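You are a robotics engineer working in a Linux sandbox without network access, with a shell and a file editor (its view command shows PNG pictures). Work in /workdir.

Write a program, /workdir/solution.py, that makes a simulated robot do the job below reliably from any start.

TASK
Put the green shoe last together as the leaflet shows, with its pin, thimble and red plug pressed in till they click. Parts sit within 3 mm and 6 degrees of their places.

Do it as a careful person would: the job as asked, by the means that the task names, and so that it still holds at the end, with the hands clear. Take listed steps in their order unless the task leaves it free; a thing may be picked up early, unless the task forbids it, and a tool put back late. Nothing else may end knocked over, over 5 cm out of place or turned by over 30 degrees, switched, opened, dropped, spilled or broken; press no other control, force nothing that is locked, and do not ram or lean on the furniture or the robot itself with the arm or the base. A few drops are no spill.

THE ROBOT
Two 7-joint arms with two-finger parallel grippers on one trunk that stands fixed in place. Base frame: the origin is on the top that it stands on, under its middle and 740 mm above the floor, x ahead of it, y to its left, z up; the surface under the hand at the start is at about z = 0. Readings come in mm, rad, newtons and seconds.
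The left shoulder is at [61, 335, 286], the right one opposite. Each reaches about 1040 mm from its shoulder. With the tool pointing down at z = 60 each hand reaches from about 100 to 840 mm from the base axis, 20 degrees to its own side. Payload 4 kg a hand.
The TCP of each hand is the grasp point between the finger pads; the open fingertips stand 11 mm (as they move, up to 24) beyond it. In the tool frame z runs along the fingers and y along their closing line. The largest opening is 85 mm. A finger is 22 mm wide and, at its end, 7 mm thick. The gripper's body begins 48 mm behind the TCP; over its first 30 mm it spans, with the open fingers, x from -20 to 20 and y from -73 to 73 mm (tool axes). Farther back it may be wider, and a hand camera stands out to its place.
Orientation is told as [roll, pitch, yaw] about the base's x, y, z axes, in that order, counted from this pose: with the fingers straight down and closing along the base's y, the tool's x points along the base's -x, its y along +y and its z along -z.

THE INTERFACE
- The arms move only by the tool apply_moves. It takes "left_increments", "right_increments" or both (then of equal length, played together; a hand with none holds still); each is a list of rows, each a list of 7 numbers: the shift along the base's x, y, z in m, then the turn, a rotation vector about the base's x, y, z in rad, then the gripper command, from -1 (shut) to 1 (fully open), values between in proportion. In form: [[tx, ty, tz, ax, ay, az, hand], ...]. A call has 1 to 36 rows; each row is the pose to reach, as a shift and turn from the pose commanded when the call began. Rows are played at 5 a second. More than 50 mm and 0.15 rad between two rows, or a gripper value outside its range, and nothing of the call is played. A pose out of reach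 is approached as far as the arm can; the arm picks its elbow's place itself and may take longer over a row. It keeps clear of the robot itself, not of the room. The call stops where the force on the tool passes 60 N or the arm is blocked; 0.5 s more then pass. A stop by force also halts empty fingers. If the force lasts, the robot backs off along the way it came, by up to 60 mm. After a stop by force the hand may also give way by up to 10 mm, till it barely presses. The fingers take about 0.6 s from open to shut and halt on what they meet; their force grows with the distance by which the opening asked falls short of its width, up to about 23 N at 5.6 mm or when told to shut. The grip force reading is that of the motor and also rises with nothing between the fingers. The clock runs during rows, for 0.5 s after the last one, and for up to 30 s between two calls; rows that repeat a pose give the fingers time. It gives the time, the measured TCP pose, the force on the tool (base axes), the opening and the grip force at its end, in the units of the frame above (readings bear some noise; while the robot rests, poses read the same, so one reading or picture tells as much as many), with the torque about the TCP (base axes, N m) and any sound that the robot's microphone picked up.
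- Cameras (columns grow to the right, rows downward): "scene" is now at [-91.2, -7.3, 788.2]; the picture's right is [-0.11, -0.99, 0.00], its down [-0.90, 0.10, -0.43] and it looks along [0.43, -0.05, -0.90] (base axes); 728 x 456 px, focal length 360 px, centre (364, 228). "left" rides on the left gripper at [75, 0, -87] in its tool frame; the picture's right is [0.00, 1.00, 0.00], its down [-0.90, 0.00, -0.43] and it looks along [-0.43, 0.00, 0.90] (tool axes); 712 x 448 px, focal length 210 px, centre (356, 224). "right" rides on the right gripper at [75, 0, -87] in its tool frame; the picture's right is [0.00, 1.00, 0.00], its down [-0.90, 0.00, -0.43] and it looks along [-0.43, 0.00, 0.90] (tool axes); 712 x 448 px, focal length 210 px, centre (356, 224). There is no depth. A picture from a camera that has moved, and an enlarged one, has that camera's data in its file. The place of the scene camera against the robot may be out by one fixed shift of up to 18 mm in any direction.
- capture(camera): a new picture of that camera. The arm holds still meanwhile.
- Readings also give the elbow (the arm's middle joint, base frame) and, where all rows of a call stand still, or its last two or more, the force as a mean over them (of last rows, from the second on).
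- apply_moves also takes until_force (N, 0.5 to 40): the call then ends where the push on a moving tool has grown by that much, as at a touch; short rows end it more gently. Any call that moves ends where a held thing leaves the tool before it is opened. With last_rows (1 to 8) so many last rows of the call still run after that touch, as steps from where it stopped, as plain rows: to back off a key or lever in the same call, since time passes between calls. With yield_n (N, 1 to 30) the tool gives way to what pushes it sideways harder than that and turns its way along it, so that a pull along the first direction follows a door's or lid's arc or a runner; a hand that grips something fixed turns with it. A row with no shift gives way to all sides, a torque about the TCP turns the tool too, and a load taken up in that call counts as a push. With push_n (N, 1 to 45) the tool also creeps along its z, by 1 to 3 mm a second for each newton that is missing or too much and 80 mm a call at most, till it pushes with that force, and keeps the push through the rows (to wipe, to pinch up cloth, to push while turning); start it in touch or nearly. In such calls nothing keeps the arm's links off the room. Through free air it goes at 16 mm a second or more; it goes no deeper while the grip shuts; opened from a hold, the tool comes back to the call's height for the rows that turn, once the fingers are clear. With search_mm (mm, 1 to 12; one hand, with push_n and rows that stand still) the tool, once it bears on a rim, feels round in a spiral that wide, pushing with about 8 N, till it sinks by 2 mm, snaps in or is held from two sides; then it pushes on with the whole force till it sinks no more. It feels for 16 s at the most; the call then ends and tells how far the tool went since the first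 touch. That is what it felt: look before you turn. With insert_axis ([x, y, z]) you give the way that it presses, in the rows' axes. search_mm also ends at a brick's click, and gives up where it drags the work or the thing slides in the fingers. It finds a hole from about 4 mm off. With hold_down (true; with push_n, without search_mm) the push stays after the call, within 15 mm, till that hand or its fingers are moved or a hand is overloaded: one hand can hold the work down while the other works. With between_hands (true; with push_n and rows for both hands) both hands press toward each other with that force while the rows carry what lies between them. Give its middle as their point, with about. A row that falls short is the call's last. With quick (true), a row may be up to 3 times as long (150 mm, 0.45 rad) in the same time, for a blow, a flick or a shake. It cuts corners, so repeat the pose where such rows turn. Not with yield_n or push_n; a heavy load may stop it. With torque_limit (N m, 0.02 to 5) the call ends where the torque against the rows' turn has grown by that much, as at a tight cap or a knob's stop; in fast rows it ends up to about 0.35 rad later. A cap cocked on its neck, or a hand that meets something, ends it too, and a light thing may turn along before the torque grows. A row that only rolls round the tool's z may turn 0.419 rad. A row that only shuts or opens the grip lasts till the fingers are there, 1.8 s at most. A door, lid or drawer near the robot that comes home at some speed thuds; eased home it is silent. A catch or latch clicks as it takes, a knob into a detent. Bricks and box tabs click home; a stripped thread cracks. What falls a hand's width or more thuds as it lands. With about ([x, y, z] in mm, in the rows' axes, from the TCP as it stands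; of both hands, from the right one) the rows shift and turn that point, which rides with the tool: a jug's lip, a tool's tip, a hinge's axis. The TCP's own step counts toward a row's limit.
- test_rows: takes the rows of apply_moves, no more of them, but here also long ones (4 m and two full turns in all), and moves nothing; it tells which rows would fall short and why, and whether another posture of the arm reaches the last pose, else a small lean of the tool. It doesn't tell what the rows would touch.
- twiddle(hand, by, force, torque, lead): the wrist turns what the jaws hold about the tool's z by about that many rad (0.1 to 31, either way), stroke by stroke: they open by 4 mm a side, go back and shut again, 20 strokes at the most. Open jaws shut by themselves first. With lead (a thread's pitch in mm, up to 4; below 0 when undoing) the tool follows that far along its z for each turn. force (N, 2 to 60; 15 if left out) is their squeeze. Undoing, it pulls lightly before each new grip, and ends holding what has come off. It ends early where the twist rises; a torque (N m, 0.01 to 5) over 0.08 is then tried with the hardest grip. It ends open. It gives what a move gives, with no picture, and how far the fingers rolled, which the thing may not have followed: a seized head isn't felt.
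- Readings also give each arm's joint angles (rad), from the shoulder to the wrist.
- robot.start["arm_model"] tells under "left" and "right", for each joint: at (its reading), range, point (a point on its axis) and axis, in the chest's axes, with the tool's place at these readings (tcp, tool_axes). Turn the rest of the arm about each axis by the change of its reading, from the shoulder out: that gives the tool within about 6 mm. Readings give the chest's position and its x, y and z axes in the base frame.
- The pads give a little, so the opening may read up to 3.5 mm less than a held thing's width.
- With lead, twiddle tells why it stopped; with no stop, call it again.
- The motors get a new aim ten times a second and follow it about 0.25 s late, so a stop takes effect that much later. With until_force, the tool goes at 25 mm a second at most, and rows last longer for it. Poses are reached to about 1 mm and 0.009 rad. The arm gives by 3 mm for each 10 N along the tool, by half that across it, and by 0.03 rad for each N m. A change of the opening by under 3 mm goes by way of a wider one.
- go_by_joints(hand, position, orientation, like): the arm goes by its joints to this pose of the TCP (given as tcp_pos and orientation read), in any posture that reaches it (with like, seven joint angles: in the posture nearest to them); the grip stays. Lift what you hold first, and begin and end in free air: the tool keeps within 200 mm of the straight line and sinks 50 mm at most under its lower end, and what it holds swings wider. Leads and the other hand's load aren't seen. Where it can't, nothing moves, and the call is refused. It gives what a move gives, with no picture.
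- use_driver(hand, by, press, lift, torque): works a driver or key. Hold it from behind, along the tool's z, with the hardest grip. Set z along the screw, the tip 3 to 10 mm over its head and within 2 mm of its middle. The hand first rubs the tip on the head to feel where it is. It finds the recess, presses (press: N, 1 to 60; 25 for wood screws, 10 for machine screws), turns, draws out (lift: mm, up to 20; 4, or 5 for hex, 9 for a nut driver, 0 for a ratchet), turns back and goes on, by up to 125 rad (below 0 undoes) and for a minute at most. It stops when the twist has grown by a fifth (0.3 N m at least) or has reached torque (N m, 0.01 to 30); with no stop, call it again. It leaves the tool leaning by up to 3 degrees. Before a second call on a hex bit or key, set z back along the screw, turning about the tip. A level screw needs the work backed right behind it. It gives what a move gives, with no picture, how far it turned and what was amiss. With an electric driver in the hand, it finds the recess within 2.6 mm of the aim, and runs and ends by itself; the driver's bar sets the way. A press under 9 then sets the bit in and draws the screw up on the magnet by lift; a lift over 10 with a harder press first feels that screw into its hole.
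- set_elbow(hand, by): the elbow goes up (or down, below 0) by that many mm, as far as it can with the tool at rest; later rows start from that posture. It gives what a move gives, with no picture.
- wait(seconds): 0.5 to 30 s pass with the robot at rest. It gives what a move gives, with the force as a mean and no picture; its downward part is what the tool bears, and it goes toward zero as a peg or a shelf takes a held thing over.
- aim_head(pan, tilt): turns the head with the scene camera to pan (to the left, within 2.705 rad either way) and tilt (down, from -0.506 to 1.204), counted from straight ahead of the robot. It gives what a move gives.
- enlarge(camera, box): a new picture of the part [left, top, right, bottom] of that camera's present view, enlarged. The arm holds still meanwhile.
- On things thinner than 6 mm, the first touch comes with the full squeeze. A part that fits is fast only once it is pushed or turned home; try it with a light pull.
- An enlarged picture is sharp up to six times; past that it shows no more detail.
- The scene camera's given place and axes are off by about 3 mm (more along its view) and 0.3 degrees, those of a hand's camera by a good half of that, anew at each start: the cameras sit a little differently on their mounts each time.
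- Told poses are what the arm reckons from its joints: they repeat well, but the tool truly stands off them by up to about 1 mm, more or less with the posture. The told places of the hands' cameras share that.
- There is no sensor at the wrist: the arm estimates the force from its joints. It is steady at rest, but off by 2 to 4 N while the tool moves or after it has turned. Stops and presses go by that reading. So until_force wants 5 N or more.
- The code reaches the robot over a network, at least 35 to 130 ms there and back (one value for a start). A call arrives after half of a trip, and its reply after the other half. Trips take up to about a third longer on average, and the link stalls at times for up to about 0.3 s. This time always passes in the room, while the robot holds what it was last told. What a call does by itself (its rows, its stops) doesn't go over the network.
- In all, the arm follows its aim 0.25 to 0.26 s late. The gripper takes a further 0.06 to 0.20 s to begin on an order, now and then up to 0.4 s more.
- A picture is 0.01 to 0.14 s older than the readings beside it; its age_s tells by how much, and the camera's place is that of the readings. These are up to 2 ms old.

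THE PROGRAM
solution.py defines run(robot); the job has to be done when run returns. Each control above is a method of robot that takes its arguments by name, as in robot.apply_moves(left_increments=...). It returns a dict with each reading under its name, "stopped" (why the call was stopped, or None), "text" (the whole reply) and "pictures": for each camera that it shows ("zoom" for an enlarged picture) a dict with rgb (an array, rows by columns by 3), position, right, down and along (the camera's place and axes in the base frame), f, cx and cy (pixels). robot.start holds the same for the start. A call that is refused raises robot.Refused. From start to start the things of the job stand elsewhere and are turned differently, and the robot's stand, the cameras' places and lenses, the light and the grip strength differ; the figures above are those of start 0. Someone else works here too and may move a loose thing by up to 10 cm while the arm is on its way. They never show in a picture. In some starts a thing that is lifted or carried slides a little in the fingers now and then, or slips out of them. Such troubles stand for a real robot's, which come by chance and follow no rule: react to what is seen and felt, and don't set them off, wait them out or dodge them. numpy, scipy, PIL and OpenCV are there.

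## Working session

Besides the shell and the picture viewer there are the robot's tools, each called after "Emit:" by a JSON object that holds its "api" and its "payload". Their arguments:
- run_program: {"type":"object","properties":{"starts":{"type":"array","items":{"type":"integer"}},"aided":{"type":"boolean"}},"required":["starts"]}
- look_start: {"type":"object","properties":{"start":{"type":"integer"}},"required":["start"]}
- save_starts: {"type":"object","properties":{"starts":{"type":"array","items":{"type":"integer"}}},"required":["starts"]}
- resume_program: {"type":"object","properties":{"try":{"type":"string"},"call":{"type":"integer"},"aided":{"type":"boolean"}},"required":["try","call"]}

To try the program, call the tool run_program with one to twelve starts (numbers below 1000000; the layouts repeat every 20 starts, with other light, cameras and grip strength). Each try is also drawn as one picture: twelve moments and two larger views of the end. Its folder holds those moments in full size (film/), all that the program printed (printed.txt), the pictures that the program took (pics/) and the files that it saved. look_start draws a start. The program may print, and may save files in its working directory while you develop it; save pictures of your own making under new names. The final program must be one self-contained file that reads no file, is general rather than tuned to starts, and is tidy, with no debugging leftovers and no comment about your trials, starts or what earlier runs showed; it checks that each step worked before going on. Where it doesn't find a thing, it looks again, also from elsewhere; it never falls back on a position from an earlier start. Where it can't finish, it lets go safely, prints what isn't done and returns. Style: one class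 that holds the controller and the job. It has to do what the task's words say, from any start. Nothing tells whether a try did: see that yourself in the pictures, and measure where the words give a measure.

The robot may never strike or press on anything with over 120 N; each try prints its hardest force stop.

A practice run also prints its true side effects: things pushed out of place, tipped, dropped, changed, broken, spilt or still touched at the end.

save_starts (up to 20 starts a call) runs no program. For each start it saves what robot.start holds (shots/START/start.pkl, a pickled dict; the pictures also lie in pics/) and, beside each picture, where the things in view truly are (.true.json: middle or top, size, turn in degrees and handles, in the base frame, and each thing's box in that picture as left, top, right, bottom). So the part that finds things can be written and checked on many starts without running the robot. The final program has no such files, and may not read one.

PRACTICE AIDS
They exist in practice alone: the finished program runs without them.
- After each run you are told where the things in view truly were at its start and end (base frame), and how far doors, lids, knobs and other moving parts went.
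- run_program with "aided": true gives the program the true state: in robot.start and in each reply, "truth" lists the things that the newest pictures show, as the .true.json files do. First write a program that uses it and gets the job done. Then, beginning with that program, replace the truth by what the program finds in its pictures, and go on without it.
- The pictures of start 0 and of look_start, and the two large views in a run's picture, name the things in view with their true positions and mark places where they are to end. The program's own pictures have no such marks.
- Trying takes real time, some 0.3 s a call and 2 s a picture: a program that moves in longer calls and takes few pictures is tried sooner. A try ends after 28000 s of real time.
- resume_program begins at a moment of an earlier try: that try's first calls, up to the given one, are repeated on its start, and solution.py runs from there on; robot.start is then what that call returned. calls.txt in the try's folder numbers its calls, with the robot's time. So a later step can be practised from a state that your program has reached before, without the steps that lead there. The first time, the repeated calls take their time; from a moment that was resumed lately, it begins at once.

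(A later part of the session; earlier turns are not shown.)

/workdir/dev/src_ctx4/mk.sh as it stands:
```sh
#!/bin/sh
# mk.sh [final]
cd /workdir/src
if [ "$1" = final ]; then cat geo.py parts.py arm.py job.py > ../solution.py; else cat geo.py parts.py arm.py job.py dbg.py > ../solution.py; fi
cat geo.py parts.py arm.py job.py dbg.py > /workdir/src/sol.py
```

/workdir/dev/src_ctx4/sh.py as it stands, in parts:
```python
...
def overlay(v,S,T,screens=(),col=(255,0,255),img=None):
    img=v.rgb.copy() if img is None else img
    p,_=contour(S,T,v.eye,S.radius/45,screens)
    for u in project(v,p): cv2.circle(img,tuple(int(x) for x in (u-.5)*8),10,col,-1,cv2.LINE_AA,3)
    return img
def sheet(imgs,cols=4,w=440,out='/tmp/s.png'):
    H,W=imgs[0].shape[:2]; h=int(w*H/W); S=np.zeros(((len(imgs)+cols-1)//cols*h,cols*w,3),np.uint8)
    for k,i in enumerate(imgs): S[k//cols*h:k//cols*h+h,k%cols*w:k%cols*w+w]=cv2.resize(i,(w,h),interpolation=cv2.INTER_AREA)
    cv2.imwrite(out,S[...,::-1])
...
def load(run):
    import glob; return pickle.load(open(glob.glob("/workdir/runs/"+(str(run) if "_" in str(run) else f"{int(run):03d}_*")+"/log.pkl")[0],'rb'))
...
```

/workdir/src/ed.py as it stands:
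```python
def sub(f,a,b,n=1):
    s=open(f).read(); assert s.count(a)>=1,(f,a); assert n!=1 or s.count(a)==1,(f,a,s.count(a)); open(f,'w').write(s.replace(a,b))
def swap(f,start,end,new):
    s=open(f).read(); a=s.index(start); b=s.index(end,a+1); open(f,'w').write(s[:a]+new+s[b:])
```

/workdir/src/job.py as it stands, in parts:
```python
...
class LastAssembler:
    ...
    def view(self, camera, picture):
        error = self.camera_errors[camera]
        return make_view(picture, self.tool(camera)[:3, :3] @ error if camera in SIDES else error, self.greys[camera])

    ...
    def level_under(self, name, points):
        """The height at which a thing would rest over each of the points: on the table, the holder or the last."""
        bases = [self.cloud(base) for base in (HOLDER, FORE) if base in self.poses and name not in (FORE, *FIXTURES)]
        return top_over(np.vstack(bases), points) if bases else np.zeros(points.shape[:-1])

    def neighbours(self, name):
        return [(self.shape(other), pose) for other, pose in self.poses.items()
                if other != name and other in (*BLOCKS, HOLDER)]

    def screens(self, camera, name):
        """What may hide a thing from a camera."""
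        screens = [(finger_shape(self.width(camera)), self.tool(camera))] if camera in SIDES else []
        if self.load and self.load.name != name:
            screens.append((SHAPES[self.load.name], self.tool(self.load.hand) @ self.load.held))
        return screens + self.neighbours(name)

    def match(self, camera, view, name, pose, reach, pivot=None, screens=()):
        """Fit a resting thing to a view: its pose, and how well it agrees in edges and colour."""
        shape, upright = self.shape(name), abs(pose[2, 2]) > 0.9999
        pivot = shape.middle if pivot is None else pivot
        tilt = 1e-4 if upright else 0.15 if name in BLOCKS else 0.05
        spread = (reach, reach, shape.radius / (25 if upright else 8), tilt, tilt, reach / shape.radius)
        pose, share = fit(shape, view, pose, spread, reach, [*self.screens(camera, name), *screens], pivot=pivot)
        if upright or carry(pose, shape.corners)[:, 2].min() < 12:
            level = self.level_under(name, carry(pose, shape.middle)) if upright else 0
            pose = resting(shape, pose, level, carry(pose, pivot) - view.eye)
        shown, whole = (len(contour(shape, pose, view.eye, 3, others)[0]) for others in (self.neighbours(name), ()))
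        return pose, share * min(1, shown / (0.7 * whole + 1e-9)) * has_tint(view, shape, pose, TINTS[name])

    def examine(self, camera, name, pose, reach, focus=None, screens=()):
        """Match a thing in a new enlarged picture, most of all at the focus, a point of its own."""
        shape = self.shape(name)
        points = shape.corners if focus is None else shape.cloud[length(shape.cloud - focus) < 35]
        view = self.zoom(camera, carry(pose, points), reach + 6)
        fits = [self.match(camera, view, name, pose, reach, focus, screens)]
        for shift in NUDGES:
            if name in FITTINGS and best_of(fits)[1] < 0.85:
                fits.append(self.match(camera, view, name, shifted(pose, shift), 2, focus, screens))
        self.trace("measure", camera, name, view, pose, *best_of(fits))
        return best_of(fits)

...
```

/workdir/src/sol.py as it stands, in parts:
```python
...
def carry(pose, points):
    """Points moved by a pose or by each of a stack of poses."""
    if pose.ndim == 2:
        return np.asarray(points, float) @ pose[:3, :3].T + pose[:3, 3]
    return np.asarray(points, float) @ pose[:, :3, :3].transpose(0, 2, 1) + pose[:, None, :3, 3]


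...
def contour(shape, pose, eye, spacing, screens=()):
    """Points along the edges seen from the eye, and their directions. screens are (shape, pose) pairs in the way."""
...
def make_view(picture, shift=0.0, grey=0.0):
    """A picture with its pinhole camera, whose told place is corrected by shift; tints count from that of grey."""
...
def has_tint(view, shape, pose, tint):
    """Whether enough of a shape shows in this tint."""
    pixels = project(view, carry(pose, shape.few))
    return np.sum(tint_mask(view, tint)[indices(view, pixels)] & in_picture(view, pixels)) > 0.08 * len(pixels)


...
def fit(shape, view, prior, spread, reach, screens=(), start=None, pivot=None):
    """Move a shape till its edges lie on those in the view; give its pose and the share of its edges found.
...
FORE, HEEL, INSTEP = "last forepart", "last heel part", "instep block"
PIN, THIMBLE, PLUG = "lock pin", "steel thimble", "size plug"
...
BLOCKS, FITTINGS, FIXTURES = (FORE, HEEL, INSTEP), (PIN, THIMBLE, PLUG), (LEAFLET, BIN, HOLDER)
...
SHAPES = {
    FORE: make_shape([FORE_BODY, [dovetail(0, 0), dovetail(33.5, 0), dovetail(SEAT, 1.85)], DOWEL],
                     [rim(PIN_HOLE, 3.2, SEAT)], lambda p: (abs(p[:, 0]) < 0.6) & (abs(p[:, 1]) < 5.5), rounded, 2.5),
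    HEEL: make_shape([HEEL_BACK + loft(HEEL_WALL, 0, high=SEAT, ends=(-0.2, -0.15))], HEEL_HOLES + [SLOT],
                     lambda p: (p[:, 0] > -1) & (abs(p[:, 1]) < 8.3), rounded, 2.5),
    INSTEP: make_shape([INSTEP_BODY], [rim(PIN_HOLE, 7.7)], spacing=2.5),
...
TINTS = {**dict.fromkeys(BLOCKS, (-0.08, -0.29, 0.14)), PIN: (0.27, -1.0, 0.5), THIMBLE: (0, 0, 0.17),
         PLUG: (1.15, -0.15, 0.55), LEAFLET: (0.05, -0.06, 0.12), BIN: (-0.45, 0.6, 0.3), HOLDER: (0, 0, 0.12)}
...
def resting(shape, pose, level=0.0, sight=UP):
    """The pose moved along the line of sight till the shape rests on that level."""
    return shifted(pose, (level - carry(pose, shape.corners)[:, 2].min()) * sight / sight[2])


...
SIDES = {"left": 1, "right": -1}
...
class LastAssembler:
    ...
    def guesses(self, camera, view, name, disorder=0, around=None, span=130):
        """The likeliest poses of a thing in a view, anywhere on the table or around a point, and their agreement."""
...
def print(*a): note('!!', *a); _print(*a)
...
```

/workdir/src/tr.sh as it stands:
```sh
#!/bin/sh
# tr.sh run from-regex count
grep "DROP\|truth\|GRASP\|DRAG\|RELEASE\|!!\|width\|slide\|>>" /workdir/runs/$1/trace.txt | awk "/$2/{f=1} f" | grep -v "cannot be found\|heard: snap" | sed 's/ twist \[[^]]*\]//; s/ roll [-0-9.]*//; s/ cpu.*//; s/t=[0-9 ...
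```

```bash
cd /workdir/src && cat dbg.py x4.py sh.py
```

```text
import pickle, time, traceback
np.set_printoptions(suppress=True, linewidth=200)
OFF = {FORE: (-50.1, -5.8, 0), HEEL: (55, -3, 0), INSTEP: (-6.1, -3.4, -36)}
def true_pose(t):
    n = t['name']; p = [*t['centre'][:2], t['foot_top_z'][0]]; y = np.radians(t['yaw'])
    if n == LEAFLET: return frame(p, y + np.pi / 2) @ frame((-96.5, 0, 0))
    if n in (BIN, HOLDER): return frame(p, y + np.pi / 2)
    return frame(p, y) @ frame(OFF.get(n, (0, 0, 0)))
def show(T): return f"{T[:3,3].round(1)} r{np.degrees(rotvec(T)).round(1)}"
def pack(v): return dict(jpg=cv2.imencode('.jpg', v.rgb, [1, 95])[1], position=v.eye.copy(), right=v.pose[:3, 0], down=v.pose[:3, 1], along=v.pose[:3, 2], f=v.f, cx=v.centre[0], cy=v.centre[1])
LINES = []
_print = print
def note(*a): LINES.append(' '.join(str(x) for x in a))
def print(*a): note('!!', *a); _print(*a)
class Dbg(LastAssembler):
    def __init__(s, robot):
        s.log = []; s.truth = {t['name']: t for t in robot.start.get('truth') or []}; s.n = 0
        super().__init__(robot)
    def call(s, control, **k):
        r = super().call(control, **k); s.n += 1
        for t in r.get('truth') or []: s.truth[t['name']] = t
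        extra = [l[:200] for l in r['text'].split('\n') if not l.startswith(('left_', 'right_', 'time', 'chest', 'head', 'left joints', 'right joints'))]
        if (extra or r.get('stopped')) and control not in ('enlarge', 'capture', 'set_elbow'): note('   >>', s.n, control, [e[:110] for e in extra], 'w', s.width('left'), s.width('right'))
        return r
    def overview(s, camera):
        v = super().overview(camera); s.log.append(dict(tag='over ' + camera, pic=pack(v), grey=s.greys[camera], poses=dict(s.poses), done=list(s.done), truth=dict(s.truth))); return v
    def trace(s, what, hand, *a):
        if what in ('measure', 'load', 'find', 'inspect'):
            name, v, T0, T, share = a; m = s.shape(name).middle
            note(f'  [{s.n}/{len(s.log)}] {what} {hand[0]} {name[:9]} {share:.2f} moved', (carry(T, m) - carry(T0, m)).round(1), np.degrees(rotvec(T @ inverse(T0))).round(1), 'at', carry(T, m).round(1), *(['down', -T[2, :3].round(2)] if what == 'measure' and T[2, 2] < .999 else []))
            s.log.append(dict(tag=what + ' ' + name[-6:], name=name, stage=1 + len(s.done), pic=pack(v), T=T, T0=T0, hand=hand, grey=s.greys[hand], tool=s.tool(hand) if hand in SIDES else None, w=s.width(hand) if hand in SIDES else None, poses=dict(s.poses)))
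        else: note(f'  [{s.n}] {what}', hand, [round(float(x), 2) if isinstance(x, float) else x for x in a], 'F', s.now[hand + '_force'])
    def pick_up(s, name, hand, hold, pose):
        T = pose @ inverse(hold.held)
        note(f'[{s.n}] t={s.now["time"]} GRASP', name, hand, T[:3, 3].round(), 'w', hold.width, 'tilt', np.degrees(np.arcsin(T[2, 0])).round(), 'roll', np.degrees(np.arcsin(T[2, 1])).round(), 'twist', posture(hand, T[None])[1].round(2), 'down', -s.poses[name][2, :3].round(2), 'cpu', round(time.process_time()))
        super().pick_up(name, hand, hold, pose); note('   width', s.width(hand))
    def drag(s, name, hand, T, width, shift):
        note(f'[{s.n}] t={s.now["time"]} DRAG', name, hand, T[:3, 3].round(), 'w', width, 'tilt', np.degrees(np.arcsin(T[2, 0])).round(), shift.round())
        super().drag(name, hand, T, width, shift); note('   width', s.width(hand) - 14)
    def release(s):
        l = s.load; T = s.tool(l.hand)
        note(f'[{s.n}] RELEASE', l.name, 'w', s.width(l.hand), 'tilt', np.degrees(np.arcsin(T[2, 0])).round(), 'down', -(T @ l.held)[2, :3].round(2), 'at', carry(T @ l.held, SHAPES[l.name].middle).round())
        super().release()
    def prepare(s):
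        super().prepare()
        note('scene error', s.camera_errors['scene'].round(1))
        for n in s.loose_things():
            if n not in s.poses: note('MISSING', n)
            elif n in s.truth: note('  err', n, (carry(s.poses[n], SHAPES[n].middle) - carry(true_pose(s.truth[n]), SHAPES[n].middle)).round(1))
        if ONLY_SURVEY: raise RuntimeError('survey only')
def run(robot):
    s = Dbg(robot); t = time.process_time()
    try: s.run(); print('DONE', len(s.done), 't', s.now['time'], 'calls', s.n, 'cpu', round(time.process_time() - t))
    except Exception: print(traceback.format_exc())
    finally: pickle.dump(s.log, open('log.pkl', 'wb')); open('trace.txt', 'w').write('\n'.join(LINES))
ONLY_SURVEY = False

class Exp(Dbg):
    """Opens the fingers once on the way, for each of the VICTIMS."""
    def __init__(s, robot):
        s.rng = np.random.default_rng(int(robot.start['pictures']['scene']['rgb'].sum()) + SEED)
        s.countdown = {n: int(s.rng.choice(WHEN)) for n in VICTIMS}
        super().__init__(robot)
    def call(s, control, **k):
        l = s.load
        if control == 'apply_moves' and l and l.name in s.countdown:
            s.countdown[l.name] -= 1
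            if s.countdown[l.name] < 0:
                del s.countdown[l.name]
                rows = k[l.hand + '_increments'][:26]; j = int(s.rng.integers(len(rows)))
                rows = [list(r) for r in rows + rows[-1:] * (j + 9 - len(rows))]
                for r in rows[j:j + 3]: r[6] = min(1, 2 * (l.width + 14) / 85 - 1)
                k[l.hand + '_increments'] = rows
                note('   ## DROP', l.name, 'at', (carry(s.aims[l.hand] @ l.held, SHAPES[l.name].middle) + 1000 * np.array(rows[j][:3])).round())
        return super().call(control, **k)
    def survey(s, needed=()):
        super().survey(needed)
        for n in needed:
            t = s.truth.get(n)
            if t and n != FORE: note('   ## truth', n, t['centre'], t['size'], 'mine', carry(s.poses[n], SHAPES[n].middle).round() if n in s.poses else None)
import sys; sys.path.insert(0,'/workdir/src')
from sol import *
def unpack(p):
    d=dict(p); d['rgb']=cv2.imdecode(p['jpg'],1); return make_view(d)
def overlay(v,S,T,screens=(),col=(255,0,255),img=None):
    img=v.rgb.copy() if img is None else img
    p,_=contour(S,T,v.eye,S.radius/45,screens)
    for u in project(v,p): cv2.circle(img,tuple(int(x) for x in (u-.5)*8),10,col,-1,cv2.LINE_AA,3)
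    return img
def sheet(imgs,cols=4,w=440,out='/tmp/s.png'):
    H,W=imgs[0].shape[:2]; h=int(w*H/W); S=np.zeros(((len(imgs)+cols-1)//cols*h,cols*w,3),np.uint8)
    for k,i in enumerate(imgs): S[k//cols*h:k//cols*h+h,k%cols*w:k%cols*w+w]=cv2.resize(i,(w,h),interpolation=cv2.INTER_AREA)
    cv2.imwrite(out,S[...,::-1])
def lab(i,t): i=np.ascontiguousarray(i).copy(); cv2.putText(i,str(t),(5,25),0,0.8,(255,255,0),2); return i
def load(run):
    import glob; return pickle.load(open(glob.glob("/workdir/runs/"+(str(run) if "_" in str(run) else f"{int(run):03d}_*")+"/log.pkl")[0],'rb'))
def shp(l): return STAGES[min(2,max(0,l['stage']-1))] if l['name']==FORE else SHAPES[l['name']]
if __name__=='__main__':
    L=load(sys.argv[1]); a=sys.argv[2]
    idx=eval(a) if a[0] in '[r' else [k for k,l in enumerate(L) if l['tag'].startswith(a)]
    ims=[]
    for k in idx:
        l=L[k]; v=unpack(l['pic'])
        ims.append(lab(overlay(v,shp(l),l['T']) if 'T0' in l and len(sys.argv)<6 else v.rgb,f"{k} {l['tag']}"))
    sheet(ims,int(sys.argv[3]) if len(sys.argv)>3 else 4,int(sys.argv[4]) if len(sys.argv)>4 else 440)
```

```bash
cd /workdir/src && ./tr.sh 017_start60 "DROP.*plug" 40; python3 sh.py 017_start60 "[105,106,107,108,109,110,111]" 4 400
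```

```text
 ## DROP plug at [ 299. -138. 94.]
!! plug is not between the fingers.
 ## truth plug [387, 11, 7] mine [389. 8. 9.]
[340] GRASP plug right [379. 8. 33.] w 14 tilt -2 down [ 0.51 -0.14 -0.85]
 width 16.1
 [362] slide right ['plug', (0, 0), True, 1.66, 1.93]
 [364] slide right ['plug', (0, 0), True, 4.84, 5.94]
 [369] slide right ['plug', (0, 0), True, 1.58, 7.1]
!! plug is not between the fingers.
 ## truth plug [294, -45, 83] mine [293. -46. 85.]
[390] GRASP plug left [281. -56. 104.] w 14 tilt 48 down [ 1. -0. 0.05]
 width 13.7
[410] RELEASE plug w 13.7 tilt -51 down [ 0. 0. -1.] at [200. 30. 14.]
 ## truth plug [199, 29, 7] mine [200. 30. 6.]
[419] GRASP plug right [200. 30. 31.] w 14 tilt 0 down [-0. -0. -1.]
 width 13.9
 [440] slide right ['plug', (0, 0), True, 1.51, 1.88]
 [442] slide right ['plug', (0, 0), True, 0.6, 1.71]
[442] RELEASE plug w 13.9 tilt -5 down [ 0.01 -0.01 -1. ] at [296. -45. 81.]
!! The shoe is put together.
!! DONE 5 t 581.5 calls 459
```

View /tmp/s.png

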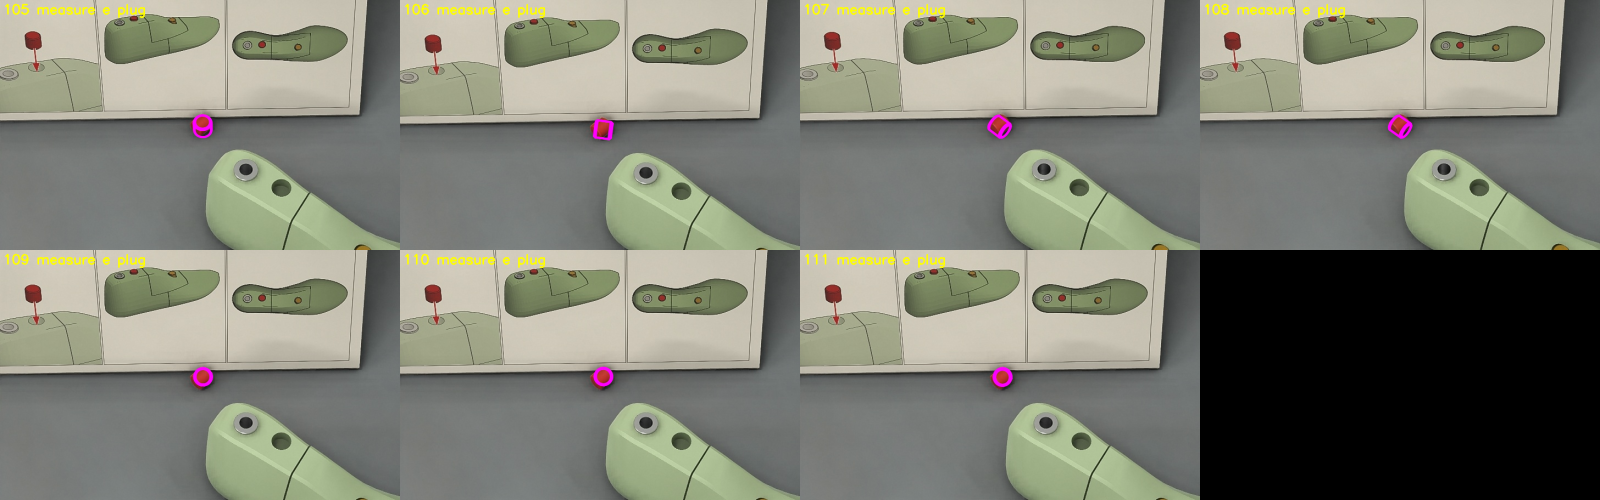

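```bash
cd /workdir/src && grep -n "/1[01][0-9]\]" ../runs/017_start60/trace.txt | sed -n 6,20p | cut -c1-150; python3 sh.py 017_start60 "[107,112,113,114,115,116]" 3 500 raw
```

```text
168:  [335/106] measure s size plug 0.47 moved [-1.5 -1.   0.1] [ 1.1 -0.3  3.3] at [387.1   8.5   7.3] down [ 1.   -0.   -0.05]
169:  [336/107] measure s size plug 0.55 moved [-0.4  1.5 -0. ] [-0.2  0.2 -2.2] at [387.   10.3   7.1] down [ 1.   -0.   -0.01]
170:  [337/108] measure s size plug 0.55 moved [-0.4  1.1  0. ] [ 0.2 -0.1 -2.1] at [387.1   9.9   7.1] down [1.   0.   0.02]
171:  [338/109] measure s size plug 0.70 moved [ 0.8 -1.3 -0. ] [2.2 0.1 1.4] at [389.    8.8   8.7] down [ 0.5   0.16 -0.85]
172:  [339/110] measure s size plug 0.76 moved [ 1.4 -2.   0. ] [-2.5 -1.3 -1.6] at [389.3   8.5   8.7] down [ 0.51 -0.14 -0.85]
173:  [340/111] measure s size plug 0.71 moved [ 0.9 -1.  -0. ] [2.2 1.7 1.5] at [388.8   9.2   8.9] down [ 0.56 -0.01  0.83]
176:  [343/112] measure r size plug 0.63 moved [-2.5  2.7 -0.1] [-0.3  3.7 -0.1] at [386.7  11.2   8.6] down [-0.47  0.   -0.88]
177:  [345/113] measure r size plug 0.66 moved [-0.9  0.9 -0.2] [10.4  6.6  5.6] at [385.9  12.1   8.4] down [-0.37 -0.19 -0.91]
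178:  [349/114] load r size plug 0.71 moved [-0.6  0.8  0.3] [ 2.5 -1.   0.7] at [385.3  12.7   8.7]
180:  [354/115] load r size plug 0.65 moved [-0.5  0.5  0.9] [ 4.2 -0.1 -0. ] at [295.6 -66.7 104.9]
181:  [355/116] measure r last fore 0.79 moved [-0.5  0.1  0. ] [ 0.  0. -0.] at [262.9 -95.5  39.1]
182:  [356/117] measure r last fore 0.78 moved [-0.1 -0.1  0. ] [-0.   0.  -0.1] at [262.7 -95.6  39.1]
183:  [359/118] load r size plug 0.68 moved [ 0.1  0.4 -0.5] [ 3.4 -0.9  0. ] at [290.9 -47.3  86.7]
184:  [362/119] load r size plug 0.67 moved [-0.3 -0.5 -1.1] [-3. -0.  0.] at [291.  -47.6  82.9]
```

View /tmp/s.png

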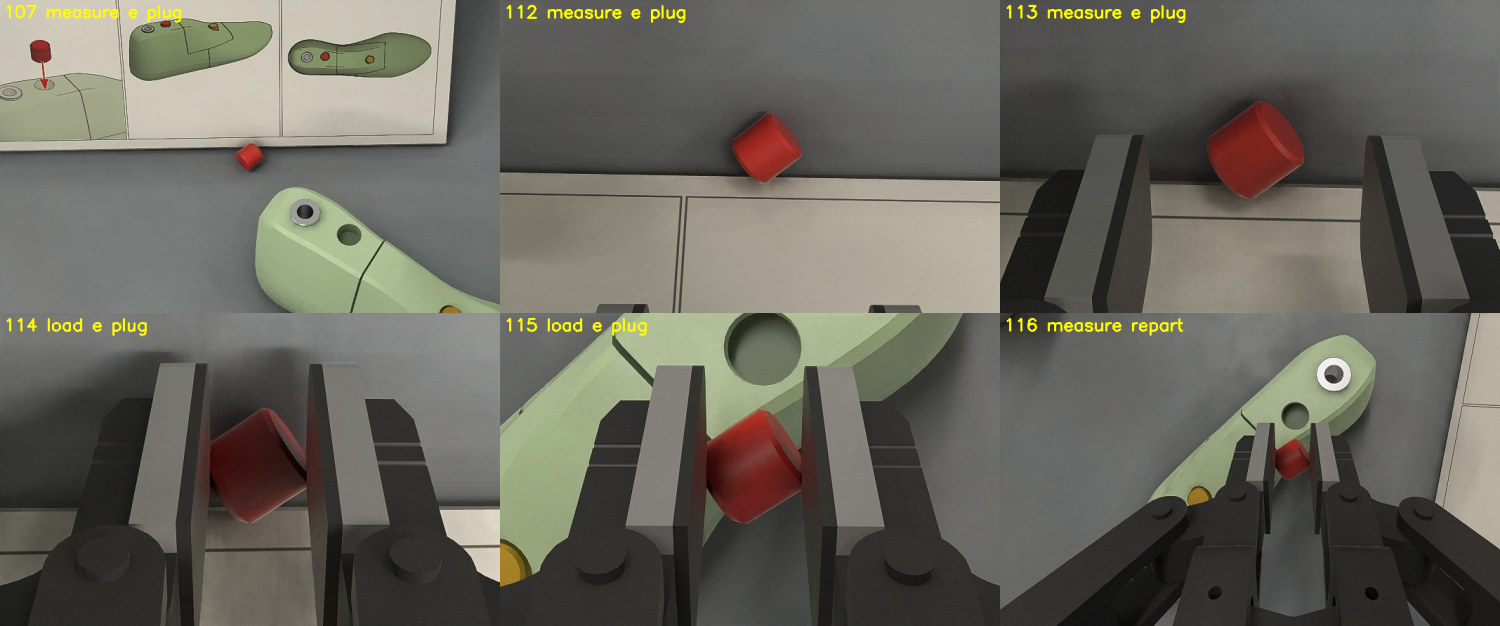

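```bash
cd /workdir/runs && for n in "lock pin" "steel thi" "size plug" "last heel" "instep bl" "last fore"; do echo "$n: $(grep -h "measure [lr] $n" 017_*/trace.txt | sed "s/.*$n *//" | awk '{print $1}' | sort -n | tr '\n' ' ' | awk '{n=NF; for(k=0;k<=20;k++){i=int(1+k*(n-1)/20); printf "%s ", $i}; print "n=" n}')"; done; for n in "lock pin" "steel thi" "size plug" "last heel" "instep bl" "last fore"; do echo "load $n: $(grep -h "load [lr] $n" 017_*/trace.txt | sed "s/.*$n *//" | awk '{print $1}' | sort -n | tr '\n' ' ' | awk '{n=NF; for(k=0;k<=20;k++){i=int(1+k*(n-1)/20); printf "%s ", $i}; print "n=" n}')"; done; grep -h "inspect" 017_*/trace.txt | cut -c1-75 | awk '{print $4,$5,$6}' | sort | awk '{k=$1" "$2; a[k]=a[k]" "$3} END{for(k in a) print k, a[k]}'
```

```text
lock pin: 0.00 0.28 0.42 0.48 0.51 0.53 0.58 0.61 0.64 0.68 0.73 0.78 0.84 0.87 0.89 0.90 0.95 0.97 0.98 0.98 1.00 n=94
steel thi: 0.37 0.46 0.55 0.59 0.71 0.85 0.85 0.86 0.87 0.87 0.88 0.89 0.90 0.91 0.91 0.92 0.92 0.93 0.93 0.94 0.98 n=52
size plug: 0.41 0.47 0.49 0.63 0.68 0.77 0.80 0.81 0.82 0.88 0.89 0.92 0.93 0.94 0.94 0.96 0.96 0.97 0.97 0.98 1.00 n=48
last heel: 0.82 0.82 0.90 0.91 0.91 0.92 0.92 0.92 0.92 0.93 0.93 0.93 0.94 0.94 0.94 0.94 0.95 0.95 0.95 0.96 0.96 n=20
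instep bl: 0.82 0.86 0.87 0.87 0.88 0.89 0.89 0.90 0.90 0.90 0.90 0.91 0.91 0.91 0.91 0.91 0.91 0.92 1.00 1.00 1.00 n=26
last fore: 0.00 0.30 0.34 0.37 0.40 0.43 0.47 0.50 0.54 0.64 0.70 0.72 0.75 0.79 0.82 0.84 0.87 0.89 0.91 0.95 1.00 n=498
load lock pin: 0.56 0.80 0.81 0.84 0.85 0.86 0.88 0.88 0.89 0.90 0.90 0.91 0.91 0.92 0.93 0.94 0.95 0.96 0.97 0.98 0.99 n=81
load steel thi: 0.82 0.84 0.87 0.87 0.88 0.88 0.89 0.90 0.91 0.92 0.92 0.93 0.93 0.93 0.94 0.94 0.95 0.95 0.96 0.98 1.00 n=74
load size plug: 0.65 0.67 0.68 0.71 0.81 0.81 0.85 0.88 0.90 0.92 0.93 0.93 0.94 0.95 0.96 0.97 0.97 0.97 0.98 0.98 1.00 n=44
load last heel: 0.84 0.86 0.88 0.90 0.91 0.92 0.92 0.93 0.94 0.94 0.94 0.95 0.95 0.95 0.96 0.96 0.96 0.97 0.97 0.97 0.98 n=46
load instep bl: 0.71 0.76 0.77 0.79 0.79 0.79 0.80 0.82 0.84 0.84 0.85 0.85 0.86 0.89 0.89 0.91 0.92 0.92 0.98 1.00 1.00 n=49
load last fore: 0.44 0.44 0.84 0.84 0.88 0.88 0.91 0.91 0.91 0.91 0.92 0.94 0.94 0.94 0.94 0.94 0.94 0.95 0.95 0.96 0.98 n=12
lock pin  0.49 0.50 0.50 0.51 0.54 0.54 0.55 0.56 0.58 0.62 0.94 0.94 0.95 0.98 0.99 0.99 0.99 0.99 0.99 1.00 1.00 1.00 1.00 1.00
last heel  0.76 0.89 0.91 0.95 0.95 0.96 0.96 0.99
size plug  0.32 0.45 0.47 0.57 0.64 0.70 0.71 0.72 0.72 0.72 0.72 0.72 0.73 0.73 0.73 0.73 0.73 0.73 0.73 0.73 0.73 0.73 0.74 0.74 0.75 0.76 0.86 0.91 0.91 0.92 0.94 0.94 0.94 0.95 0.95 0.96
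steel thi  0.26 0.27 0.28 0.30 0.32 0.84 0.86 0.86 0.89 0.90 0.92 0.92 0.92 0.92 0.94 0.95 0.95 0.95 0.97
instep bl  1.00 1.00 1.00 1.00 1.00 1.00 1.00 1.00
```

```bash
cd /workdir/src && grep -n "/1[23][0-9]\]\|GRASP size\|width\|truth size" ../runs/017_start62/trace.txt | awk '/\/120\]/{f=1} f' | head -24 | cut -c1-150; python3 sh.py 017_start62 "range(122,134)" 4 400
```

```text
181:  [363/120] measure r last fore 0.70 moved [-2.   2.5  0. ] [-0.  -0.   0.4] at [294.2 -23.6  39.1]
182:  [364/121] measure r last fore 0.66 moved [-0.3  0.2  0. ] [-0. -0.  0.] at [293.9 -23.4  39.1]
183:  [365/122] inspect r size plug 0.45 moved [-0.1  0.1  2.7] [-0.2 -0.1 -0. ] at [245.8   4.3  76.7]
184:  [372/124] measure s size plug 0.50 moved [-1.5 -2.9 -0. ] [-0. -0. -0.] at [238.9   1.9  84.5]
185:  [373/125] measure s size plug 0.47 moved [-0.3 -1.7  0. ] [-0. -0. -0.] at [239.4   2.4  84.5]
186:  [374/126] measure s size plug 0.43 moved [ 0.9 -0.5 -0.1] [0.  0.  0.7] at [241.5   5.2  84.9] down [ 1.   -0.   -0.01]
187:  [375/127] measure s size plug 0.41 moved [ 1.4  0.1 -0.1] [0.3 0.2 2.2] at [243.8   4.9  84.9] down [ 1.    0.   -0.02]
188:  [376/128] measure s size plug 0.46 moved [0.4 0.1 0.1] [1.  0.5 2.7] at [242.9   4.6  85. ] down [ 1.  0. -0.]
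189:  [377/129] measure s size plug 0.64 moved [-1.4 -2.4 -0. ] [1.2 0.  0.7] at [240.6   1.6  86.8] down [ 0.49  0.1  -0.87]
190:  [378/130] measure s size plug 0.84 moved [-0.1 -0.1  0. ] [ 6.7 -0.8  3.7] at [241.6   4.6  86.8] down [ 0.55  0.07 -0.83]
191:  [379/131] measure s size plug 0.78 moved [-0.2  0.1 -0. ] [7.5 1.3 5.2] at [241.7   4.7  86.9] down [ 0.54 -0.23  0.81]
192:   ## truth size plug [245.0, 3.0, 82.0] [14.0, 14.0, 13.0] mine [242.   5.  87.]
193:[379] t=494.9 GRASP size plug left [232.  -1. 110.] w 14 tilt -4.0 roll 4.0 twist [-1.53] down [ 0.55  0.07 -0.83] cpu 116
194:  [382/132] measure l size plug 0.81 moved [-1.6 -2.2 -0.4] [0.8 1.9 1.1] at [240.    2.3  86.4] down [-0.53 -0.09 -0.84]
195:  [383/133] measure l last fore 0.71 moved [ 0.3  1.2 -0. ] [0.  0.  0.3] at [294.2 -22.3  39.1]
196:  [385/134] measure l size plug 0.88 moved [0.6 0.5 0.8] [ 4.  -4.4  0.7] at [240.7   2.9  87.2] down [-0.61 -0.13 -0.78]
199:  [393/135] measure l last fore 0.75 moved [ 0.1 -1.3 -0. ] [-0.  0.  0.] at [294.3 -23.5  39.1]
200:  [394/136] measure l last fore 0.69 moved [0.2 0.3 0. ] [-0.   0.   0.2] at [294.5 -23.2  39.1]
201:  [395/137] inspect l size plug 0.47 moved [-0.2  0.3  3.4] [-0.4 -0.1 -0. ] at [246.1   4.3  77.4]
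202:  [402/139] measure s size plug 0.40 moved [ 0.6 -1.   0. ] [ 0. -0.  0.] at [243.1   1.6  84.5]
209:   ## truth size plug [247.0, 2.0, 81.0] [14.0, 14.0, 13.0] mine [244.   3.  87.]
210:[408] t=528.4 GRASP size plug left [237.  -4. 111.] w 14 tilt -2.0 roll 1.0 twist [-1.25] down [ 0.51 -0.11 -0.85] cpu 125
```

View /tmp/s.png

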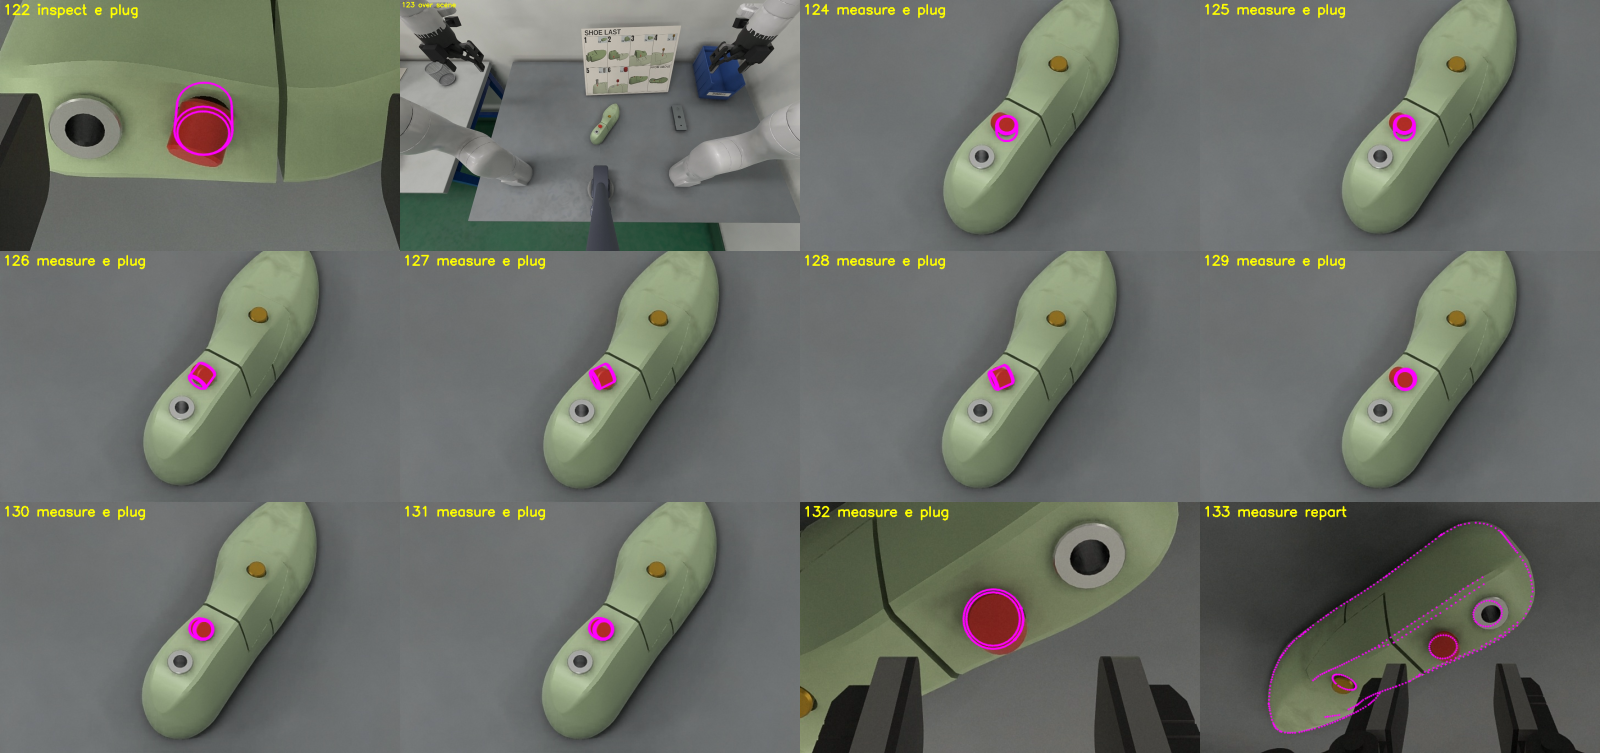

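```bash
cd /workdir/src && cp job.py job_017.py.bak && python3 - <<'EOF'
from ed import *
J='job.py'
swap(J,'    def match(self','    def examine(','''    def match(self, camera, view, name, pose, reach, pivot=None, screens=()):
        """Fit a resting thing to a view: its pose, and how well it agrees in edges and colour.

        A thing on top of the last may have sunk into a hole; only a hand's camera is near enough to tell that.
        """
        shape, upright = self.shape(name), abs(pose[2, 2]) > 0.9999
        pivot = shape.middle if pivot is None else pivot
        perched = camera in SIDES and carry(pose, shape.corners)[:, 2].min() > 20
        tilt, depth = (1e-4, shape.radius / 25) if upright else (0.15 if name in BLOCKS else 0.05, shape.radius / 8)
        spread = (12, 12, 12, 0.25, 0.25, 0.25) if perched else (reach, reach, depth, tilt, tilt, reach / shape.radius)
        pose, share = fit(shape, view, pose, spread, reach, [*self.screens(camera, name), *screens], pivot=pivot)
        if not perched and (upright or carry(pose, shape.corners)[:, 2].min() < 12):
            level = self.level_under(name, carry(pose, shape.middle)) if upright else 0
            pose = resting(shape, pose, level, carry(pose, pivot) - view.eye)
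        shown, whole = (len(contour(shape, pose, view.eye, 3, others)[0]) for others in (self.neighbours(name), ()))
        share *= min(1, shown / ((0.45 if perched else 0.7) * whole + 1e-9))
        return pose, share * has_tint(view, shape, pose, TINTS[name])

''')
EOF
cat > fk.py <<'EOF'
from sh import *
class Fake(LastAssembler):
    def __init__(s, l, done):
        s.l=l; s.poses=dict(l['poses']); s.done=list(done); s.load=None; s.let_go_at={}
        d=dict(l['pic']); d['rgb']=cv2.imdecode(d['jpg'],1); s.v=make_view(d,0.0,l['grey'])
    def zoom(s,*a,**k): return s.v
    def overview(s,*a,**k): return s.v
    def tool(s,h): return s.l['tool']
    def width(s,h): return s.l['w']
STEPS_=(HEEL,INSTEP,PIN,THIMBLE,PLUG)
def fake(run,k):
    l=load(run)[k]; return Fake(l,STEPS_[:l['stage']-1]),l
def desc(n,T,sh): return f"{carry(T,SHAPES[n].middle).round(1)} axis {T[:3,2].round(2)} {sh:.2f}"
EOF
./mk.sh; grep -n "measure [lr] \(lock pin\|size plug\)\|truth \(lock\|size\)" ../runs/017_start61/trace.txt | cut -c1-140 | head -40
```

```text
92:   ## truth lock pin [429.0, -39.0, 17.0] [13.0, 13.0, 34.0] mine [430. -40.  17.]
94:  [158/54] measure r lock pin 0.84 moved [0.  0.9 0. ] [-0. -0.  0.] at [429.7 -39.1  17. ]
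95:  [160/55] measure r lock pin 0.89 moved [-0.3 -0.1  0. ] [-0. -0.  0.] at [429.4 -39.2  17. ]
113:   ## truth lock pin [250.0, -53.0, 62.0] [13.0, 13.0, 34.0] mine [242. -62.  81.]
115:  [195/71] measure r lock pin 0.30 moved [-2.2 -0.7 -0.1] [ 2.3 -2.6  2. ] at [240.2 -62.3  80.7] down [-0.45  0.29 -0.85]
116:  [200/73] measure r lock pin 0.61 moved [ 1.  -0.6 -0.6] [2.4 1.3 1.8] at [248.  -52.   62.1] down [ 1.   -0.01 -0.1 ]
117:  [201/74] measure r lock pin 0.78 moved [-0.9  0.3  0.8] [-1.9 -1.1 -0.9] at [241.3 -51.1  71.2] down [ 0.97 -0.03  0.25]
118:  [202/75] measure r lock pin 0.51 moved [-0.9  0.5  0.1] [-4.   2.2 -3.1] at [295.6 -71.6  17.2] down [0.56 0.12 0.82]
119:  [203/76] measure r lock pin 0.66 moved [-1.9  0.2  1.3] [-1.3  0.6 -0.9] at [236.  -54.7  78.1] down [ 0.51 -0.06 -0.86]
128:   ## truth lock pin [250.0, -53.0, 62.0] [13.0, 13.0, 34.0] mine [242. -62.  81.]
130:  [220/85] measure l lock pin 0.61 moved [-3.2  4.6  0.8] [ 0.   0.1 -0. ] at [239.2 -57.1  81.5] down [-0.5   0.08 -0.86]
131:  [222/86] measure l lock pin 0.68 moved [-0.9  1.6 -0.3] [ 1.2 -0.1  0.6] at [238.4 -55.5  81.3] down [-0.5   0.06 -0.86]
144:   ## truth lock pin [250.0, -53.0, 62.0] [13.0, 13.0, 34.0] mine [240. -62.  78.]
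146:  [248/98] measure r lock pin 0.18 moved [-0.8 -0.   0.3] [-0.7 -0.1 -0.1] at [239.2 -62.1  78.7] down [ 0.18 -0.12 -0.98]
147:  [253/100] measure r lock pin 0.52 moved [-0.7 -0.1  0. ] [-0.  0. -0.] at [249.4 -56.   74.6]
148:  [254/101] measure r lock pin 0.53 moved [0.7 1.3 0.4] [-0.4  0.2 -0.1] at [249.9 -54.1  63.5] down [ 0.98  0.   -0.18]
149:  [255/102] measure r lock pin 0.42 moved [-0.3  0.1 -0.2] [ 1.4  0.1 -2.5] at [244.8 -70.2  71.5] down [ 0.98 -0.   -0.2 ]
150:  [256/103] measure r lock pin 0.69 moved [0.2 0.4 1. ] [-0.5 -0.7  0.2] at [248.9 -57.2  77.1] down [ 0.2   0.03 -0.98]
151:  [257/104] measure r lock pin 0.51 moved [-0.8 -0.6 -0.8] [ 0.   0.9 -0.2] at [251.  -58.7  74.9] down [ 0.19 -0.03 -0.98]
152:  [258/105] measure r lock pin 0.48 moved [-1.   1.2  0.7] [ 1.2  2.3 -1.4] at [250.  -62.   78.4] down [ 0.49 -0.09 -0.87]
161:   ## truth lock pin [250.0, -53.0, 62.0] [13.0, 13.0, 34.0] mine [249. -57.  77.]
163:  [273/114] measure r lock pin 0.33 moved [ 3.1  2.7 -0.1] [ 1.3  1.9 -0.5] at [252.  -54.4  76.9] down [-0.21  0.01 -0.98]
164:  [278/116] measure r lock pin 0.75 moved [0.6 0.3 1.1] [-0.1  0.1 -0.1] at [251.1 -52.5  63.3] down [ 0.99 -0.01 -0.17]
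165:  [279/117] measure r lock pin 0.61 moved [0.  0.  0.2] [ 0.1 -0.  -0. ] at [249.  -57.3  74.8] down [ 0.52 -0.   -0.85]
166:  [280/118] measure r lock pin 0.60 moved [-1.7  0.2 -0.7] [ 1.7  3.2 -2.1] at [251.3 -60.   73.6] down [ 0.5  -0.1  -0.86]
167:  [281/119] measure r lock pin 0.71 moved [-0.9 -1.2 -1. ] [ 1.3 -0.9 -0.2] at [250.  -53.6  61.7] down [ 0.98 -0.02 -0.19]
176:   ## truth lock pin [250.0, -53.0, 62.0] [13.0, 13.0, 34.0] mine [240. -62.  78.]
178:  [296/128] measure r lock pin 0.41 moved [-4.3  3.8  0.2] [8.4 0.  1.8] at [235.7 -58.3  78.6] down [-0.21 -0.15 -0.97]
179:  [301/130] measure r lock pin 0.51 moved [ 0.8 -0.  -0.1] [-0.6 -0.5 -0.3] at [285.8 -62.1  15.7] down [ 0.52 -0.03 -0.85]
180:  [302/131] measure r lock pin 0.51 moved [0.1 0.6 0.2] [1.9 0.2 0.8] at [282.7 -65.1  16. ] down [ 0.48  0.02 -0.88]
181:  [303/132] measure r lock pin 0.46 moved [-0.1  0.9  0.2] [2.2 1.3 3.2] at [292.2 -60.   12.2] down [ 0.79  0.09 -0.6 ]
193:   ## truth lock pin [250.0, -53.0, 62.0] [13.0, 13.0, 34.0] mine [243. -62.  80.]
195:  [322/144] measure r lock pin 0.24 moved [0.2 0.1 0. ] [-0.3  1.5 -0.6] at [243.  -61.4  80. ] down [ 0.45 -0.21 -0.87]
196:  [327/146] measure r lock pin 0.54 moved [ 0.1 -0.1 -1.4] [-0.  0. -0.] at [248.4 -56.8  75.9]
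197:  [328/147] measure r lock pin 0.47 moved [0.2 0.1 0. ] [-0.2 -0.2  1.6] at [250.8 -56.4  64.6] down [ 0.99  0.01 -0.16]
198:  [329/148] measure r lock pin 0.48 moved [ 0.1 -0.1 -0.5] [-0.8  0.8  2. ] at [249.8 -54.8  62.4] down [ 0.98  0.01 -0.18]
199:  [330/149] measure r lock pin 0.74 moved [-0.1 -0.8 -0.5] [2.7 0.  0.8] at [250.8 -52.6  71.1] down [ 0.55  0.04 -0.83]
200:  [331/150] measure r lock pin 0.58 moved [-0.   0.3  1.2] [ 0.1 -0.4 -0. ] at [245.6 -56.   79.1] down [ 0.19  0.01 -0.98]
201:  [332/151] measure r lock pin 0.58 moved [-0.5  0.1  1.3] [-1.   0.7 -0.1] at [247.5 -59.   79.1] down [ 0.22 -0.01 -0.98]
203:   ## truth lock pin [250.0, -53.0, 62.0] [13.0, 13.0, 34.0] mine [251. -53.  71.]
```

```bash
cd /workdir/src && cat > t9.py <<'EOF'
from fk import *
import time
ims=[]
for run,k,truth in [('017_start61',71,(250,-53,62)),('017_start61',85,(250,-53,62)),('017_start61',86,(250,-53,62)),('017_start61',98,(250,-53,62)),('017_start61',114,(250,-53,62)),('017_start61',128,(250,-53,62)),('017_start61',144,(250,-53,62)),('017_start62',132,(245,3,82)),('017_start62',134,(245,3,82)),('017_start60',112,(387,11,7)),('017_start60',113,(387,11,7))]:
    s,l=fake(run,k); n=l['name']; t=time.time()
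    T,sh=s.examine(l['hand'],n,l['T0'],10)
    print(run[-2:],k,truth,'| examine',desc(n,T,sh),end=' ')
    best=(T,sh)
    if sh<0.8:
        s.poses.pop(n,None)
        for d in range(3):
            g=s.guesses(l['hand'],s.v,n,d,carry(l['T0'],SHAPES[n].middle),25)
            if g and g[0][1]>best[1]: best=g[0]
        print('| search',desc(n,*best),end='')
    print(' %.1fs'%(time.time()-t))
    ims.append(lab(overlay(s.v,SHAPES[n],best[0],s.neighbours(n)),k))
sheet(ims,4,400)
EOF
python3 t9.py
```

```text
Traceback (most recent call last):
  File "/workdir/src/t9.py", line 7, in <module>
    print(run[-2:],k,truth,'| examine',desc(n,T,sh),end=' ')
    ~~~~~^^^^^^^^^^^^^^^^^^^^^^^^^^^^^^^^^^^^^^^^^^^^^^^^^^^
TypeError: print() got an unexpected keyword argument 'end'
```

View /tmp/s.png

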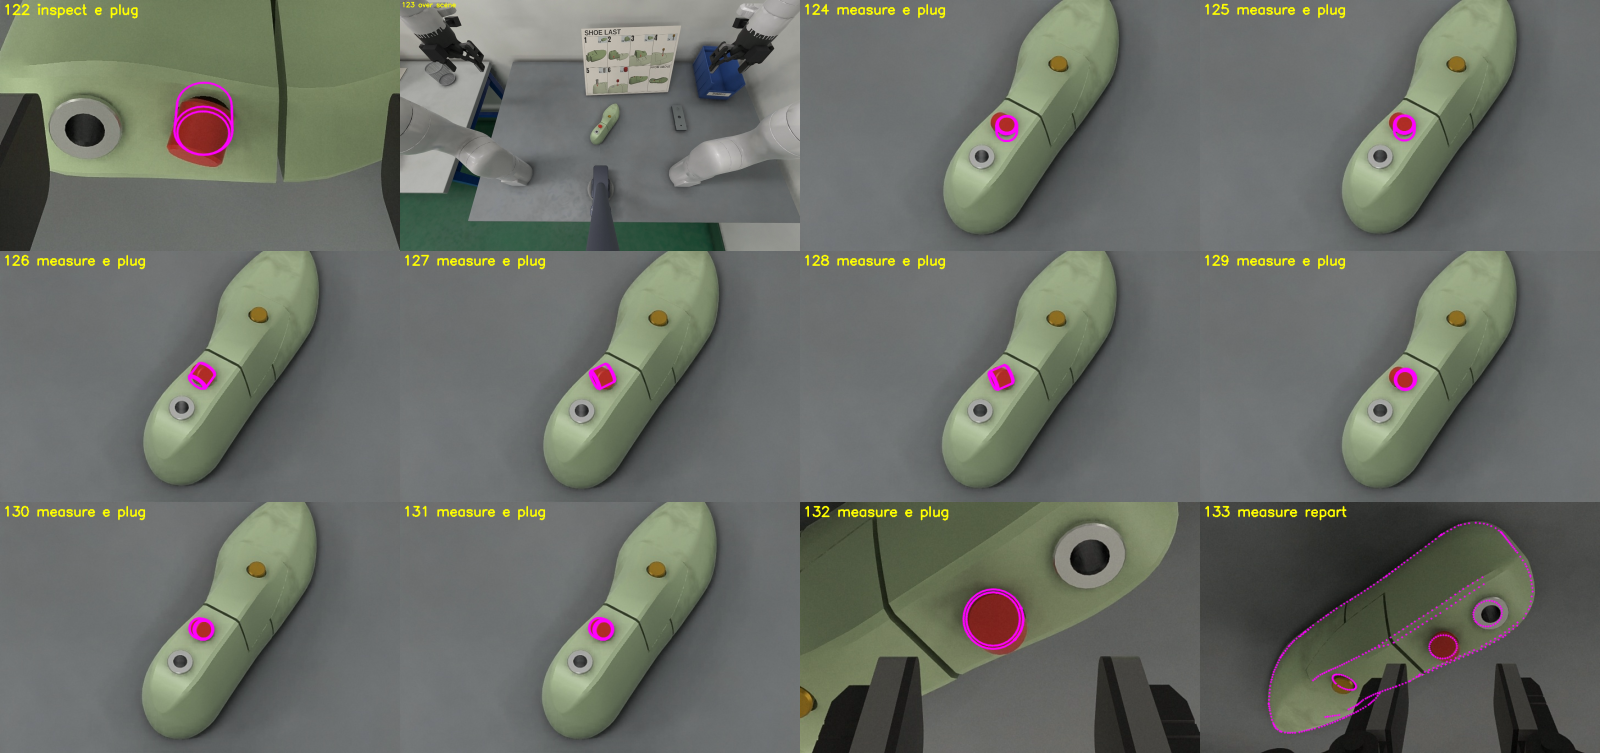

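```bash
cd /workdir/src && echo "from builtins import print" >> fk.py && python3 t9.py
```

```text
61 71 (250, -53, 62) | examine [239.2 -62.5  81.3] axis [-0.52  0.25  0.82] 0.32 | search [249.9 -53.5  60.3] axis [-0.25 -0.55  0.79] 0.95 2.1s
61 85 (250, -53, 62) | examine [237.6 -55.6  83.1] axis [-0.38  0.23  0.9 ] 0.73 | search [247.8 -53.8  60.5] axis [-0.27 -0.53  0.8 ] 0.94 1.8s
61 86 (250, -53, 62) | examine [238.3 -54.9  82. ] axis [-0.44  0.23  0.87] 0.73 | search [247.6 -53.4  61.2] axis [-0.26 -0.54  0.8 ] 0.98 1.8s
61 98 (250, -53, 62) | examine [258.4 -41.8 168.7] axis [-0.   0.1  1. ] 0.46 | search [250.  -53.9  59.3] axis [-0.27 -0.54  0.8 ] 0.95 1.9s
61 114 (250, -53, 62) | examine [246.6 -59.7  65.2] axis [0.24 0.18 0.96] 0.51 | search [249.9 -53.8  60.4] axis [-0.27 -0.55  0.79] 0.98 1.9s
61 128 (250, -53, 62) | examine [247.1 -56.7  61.1] axis [-0.2  -0.31  0.93] 0.73 | search [249.5 -53.3  60.8] axis [-0.26 -0.55  0.79] 0.93 2.0s
61 144 (250, -53, 62) | examine [243.2 -60.9  82.6] axis [-0.39  0.27  0.88] 0.33 | search [250.5 -53.8  59.6] axis [-0.26 -0.54  0.8 ] 0.94 1.8s
62 132 (245, 3, 82) | examine [242.3   3.4  82.8] axis [-0.51 -0.25  0.82] 0.81  0.7s
62 134 (245, 3, 82) | examine [239.3   2.2  89.4] axis [-0.52 -0.33  0.79] 0.83  0.7s
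60 112 (387, 11, 7) | examine [386.4  11.4   8.6] axis [-0.48 -0.09  0.87] 0.53 | search [386.5  12.1   7. ] axis [-0.67  0.74 -0.01] 0.92 2.3s
60 113 (387, 11, 7) | examine [387.4  10.2   8.6] axis [-0.47 -0.02  0.88] 0.63 | search [386.5  12.2   7. ] axis [-0.67  0.74 -0.  ] 0.97 2.3s
```

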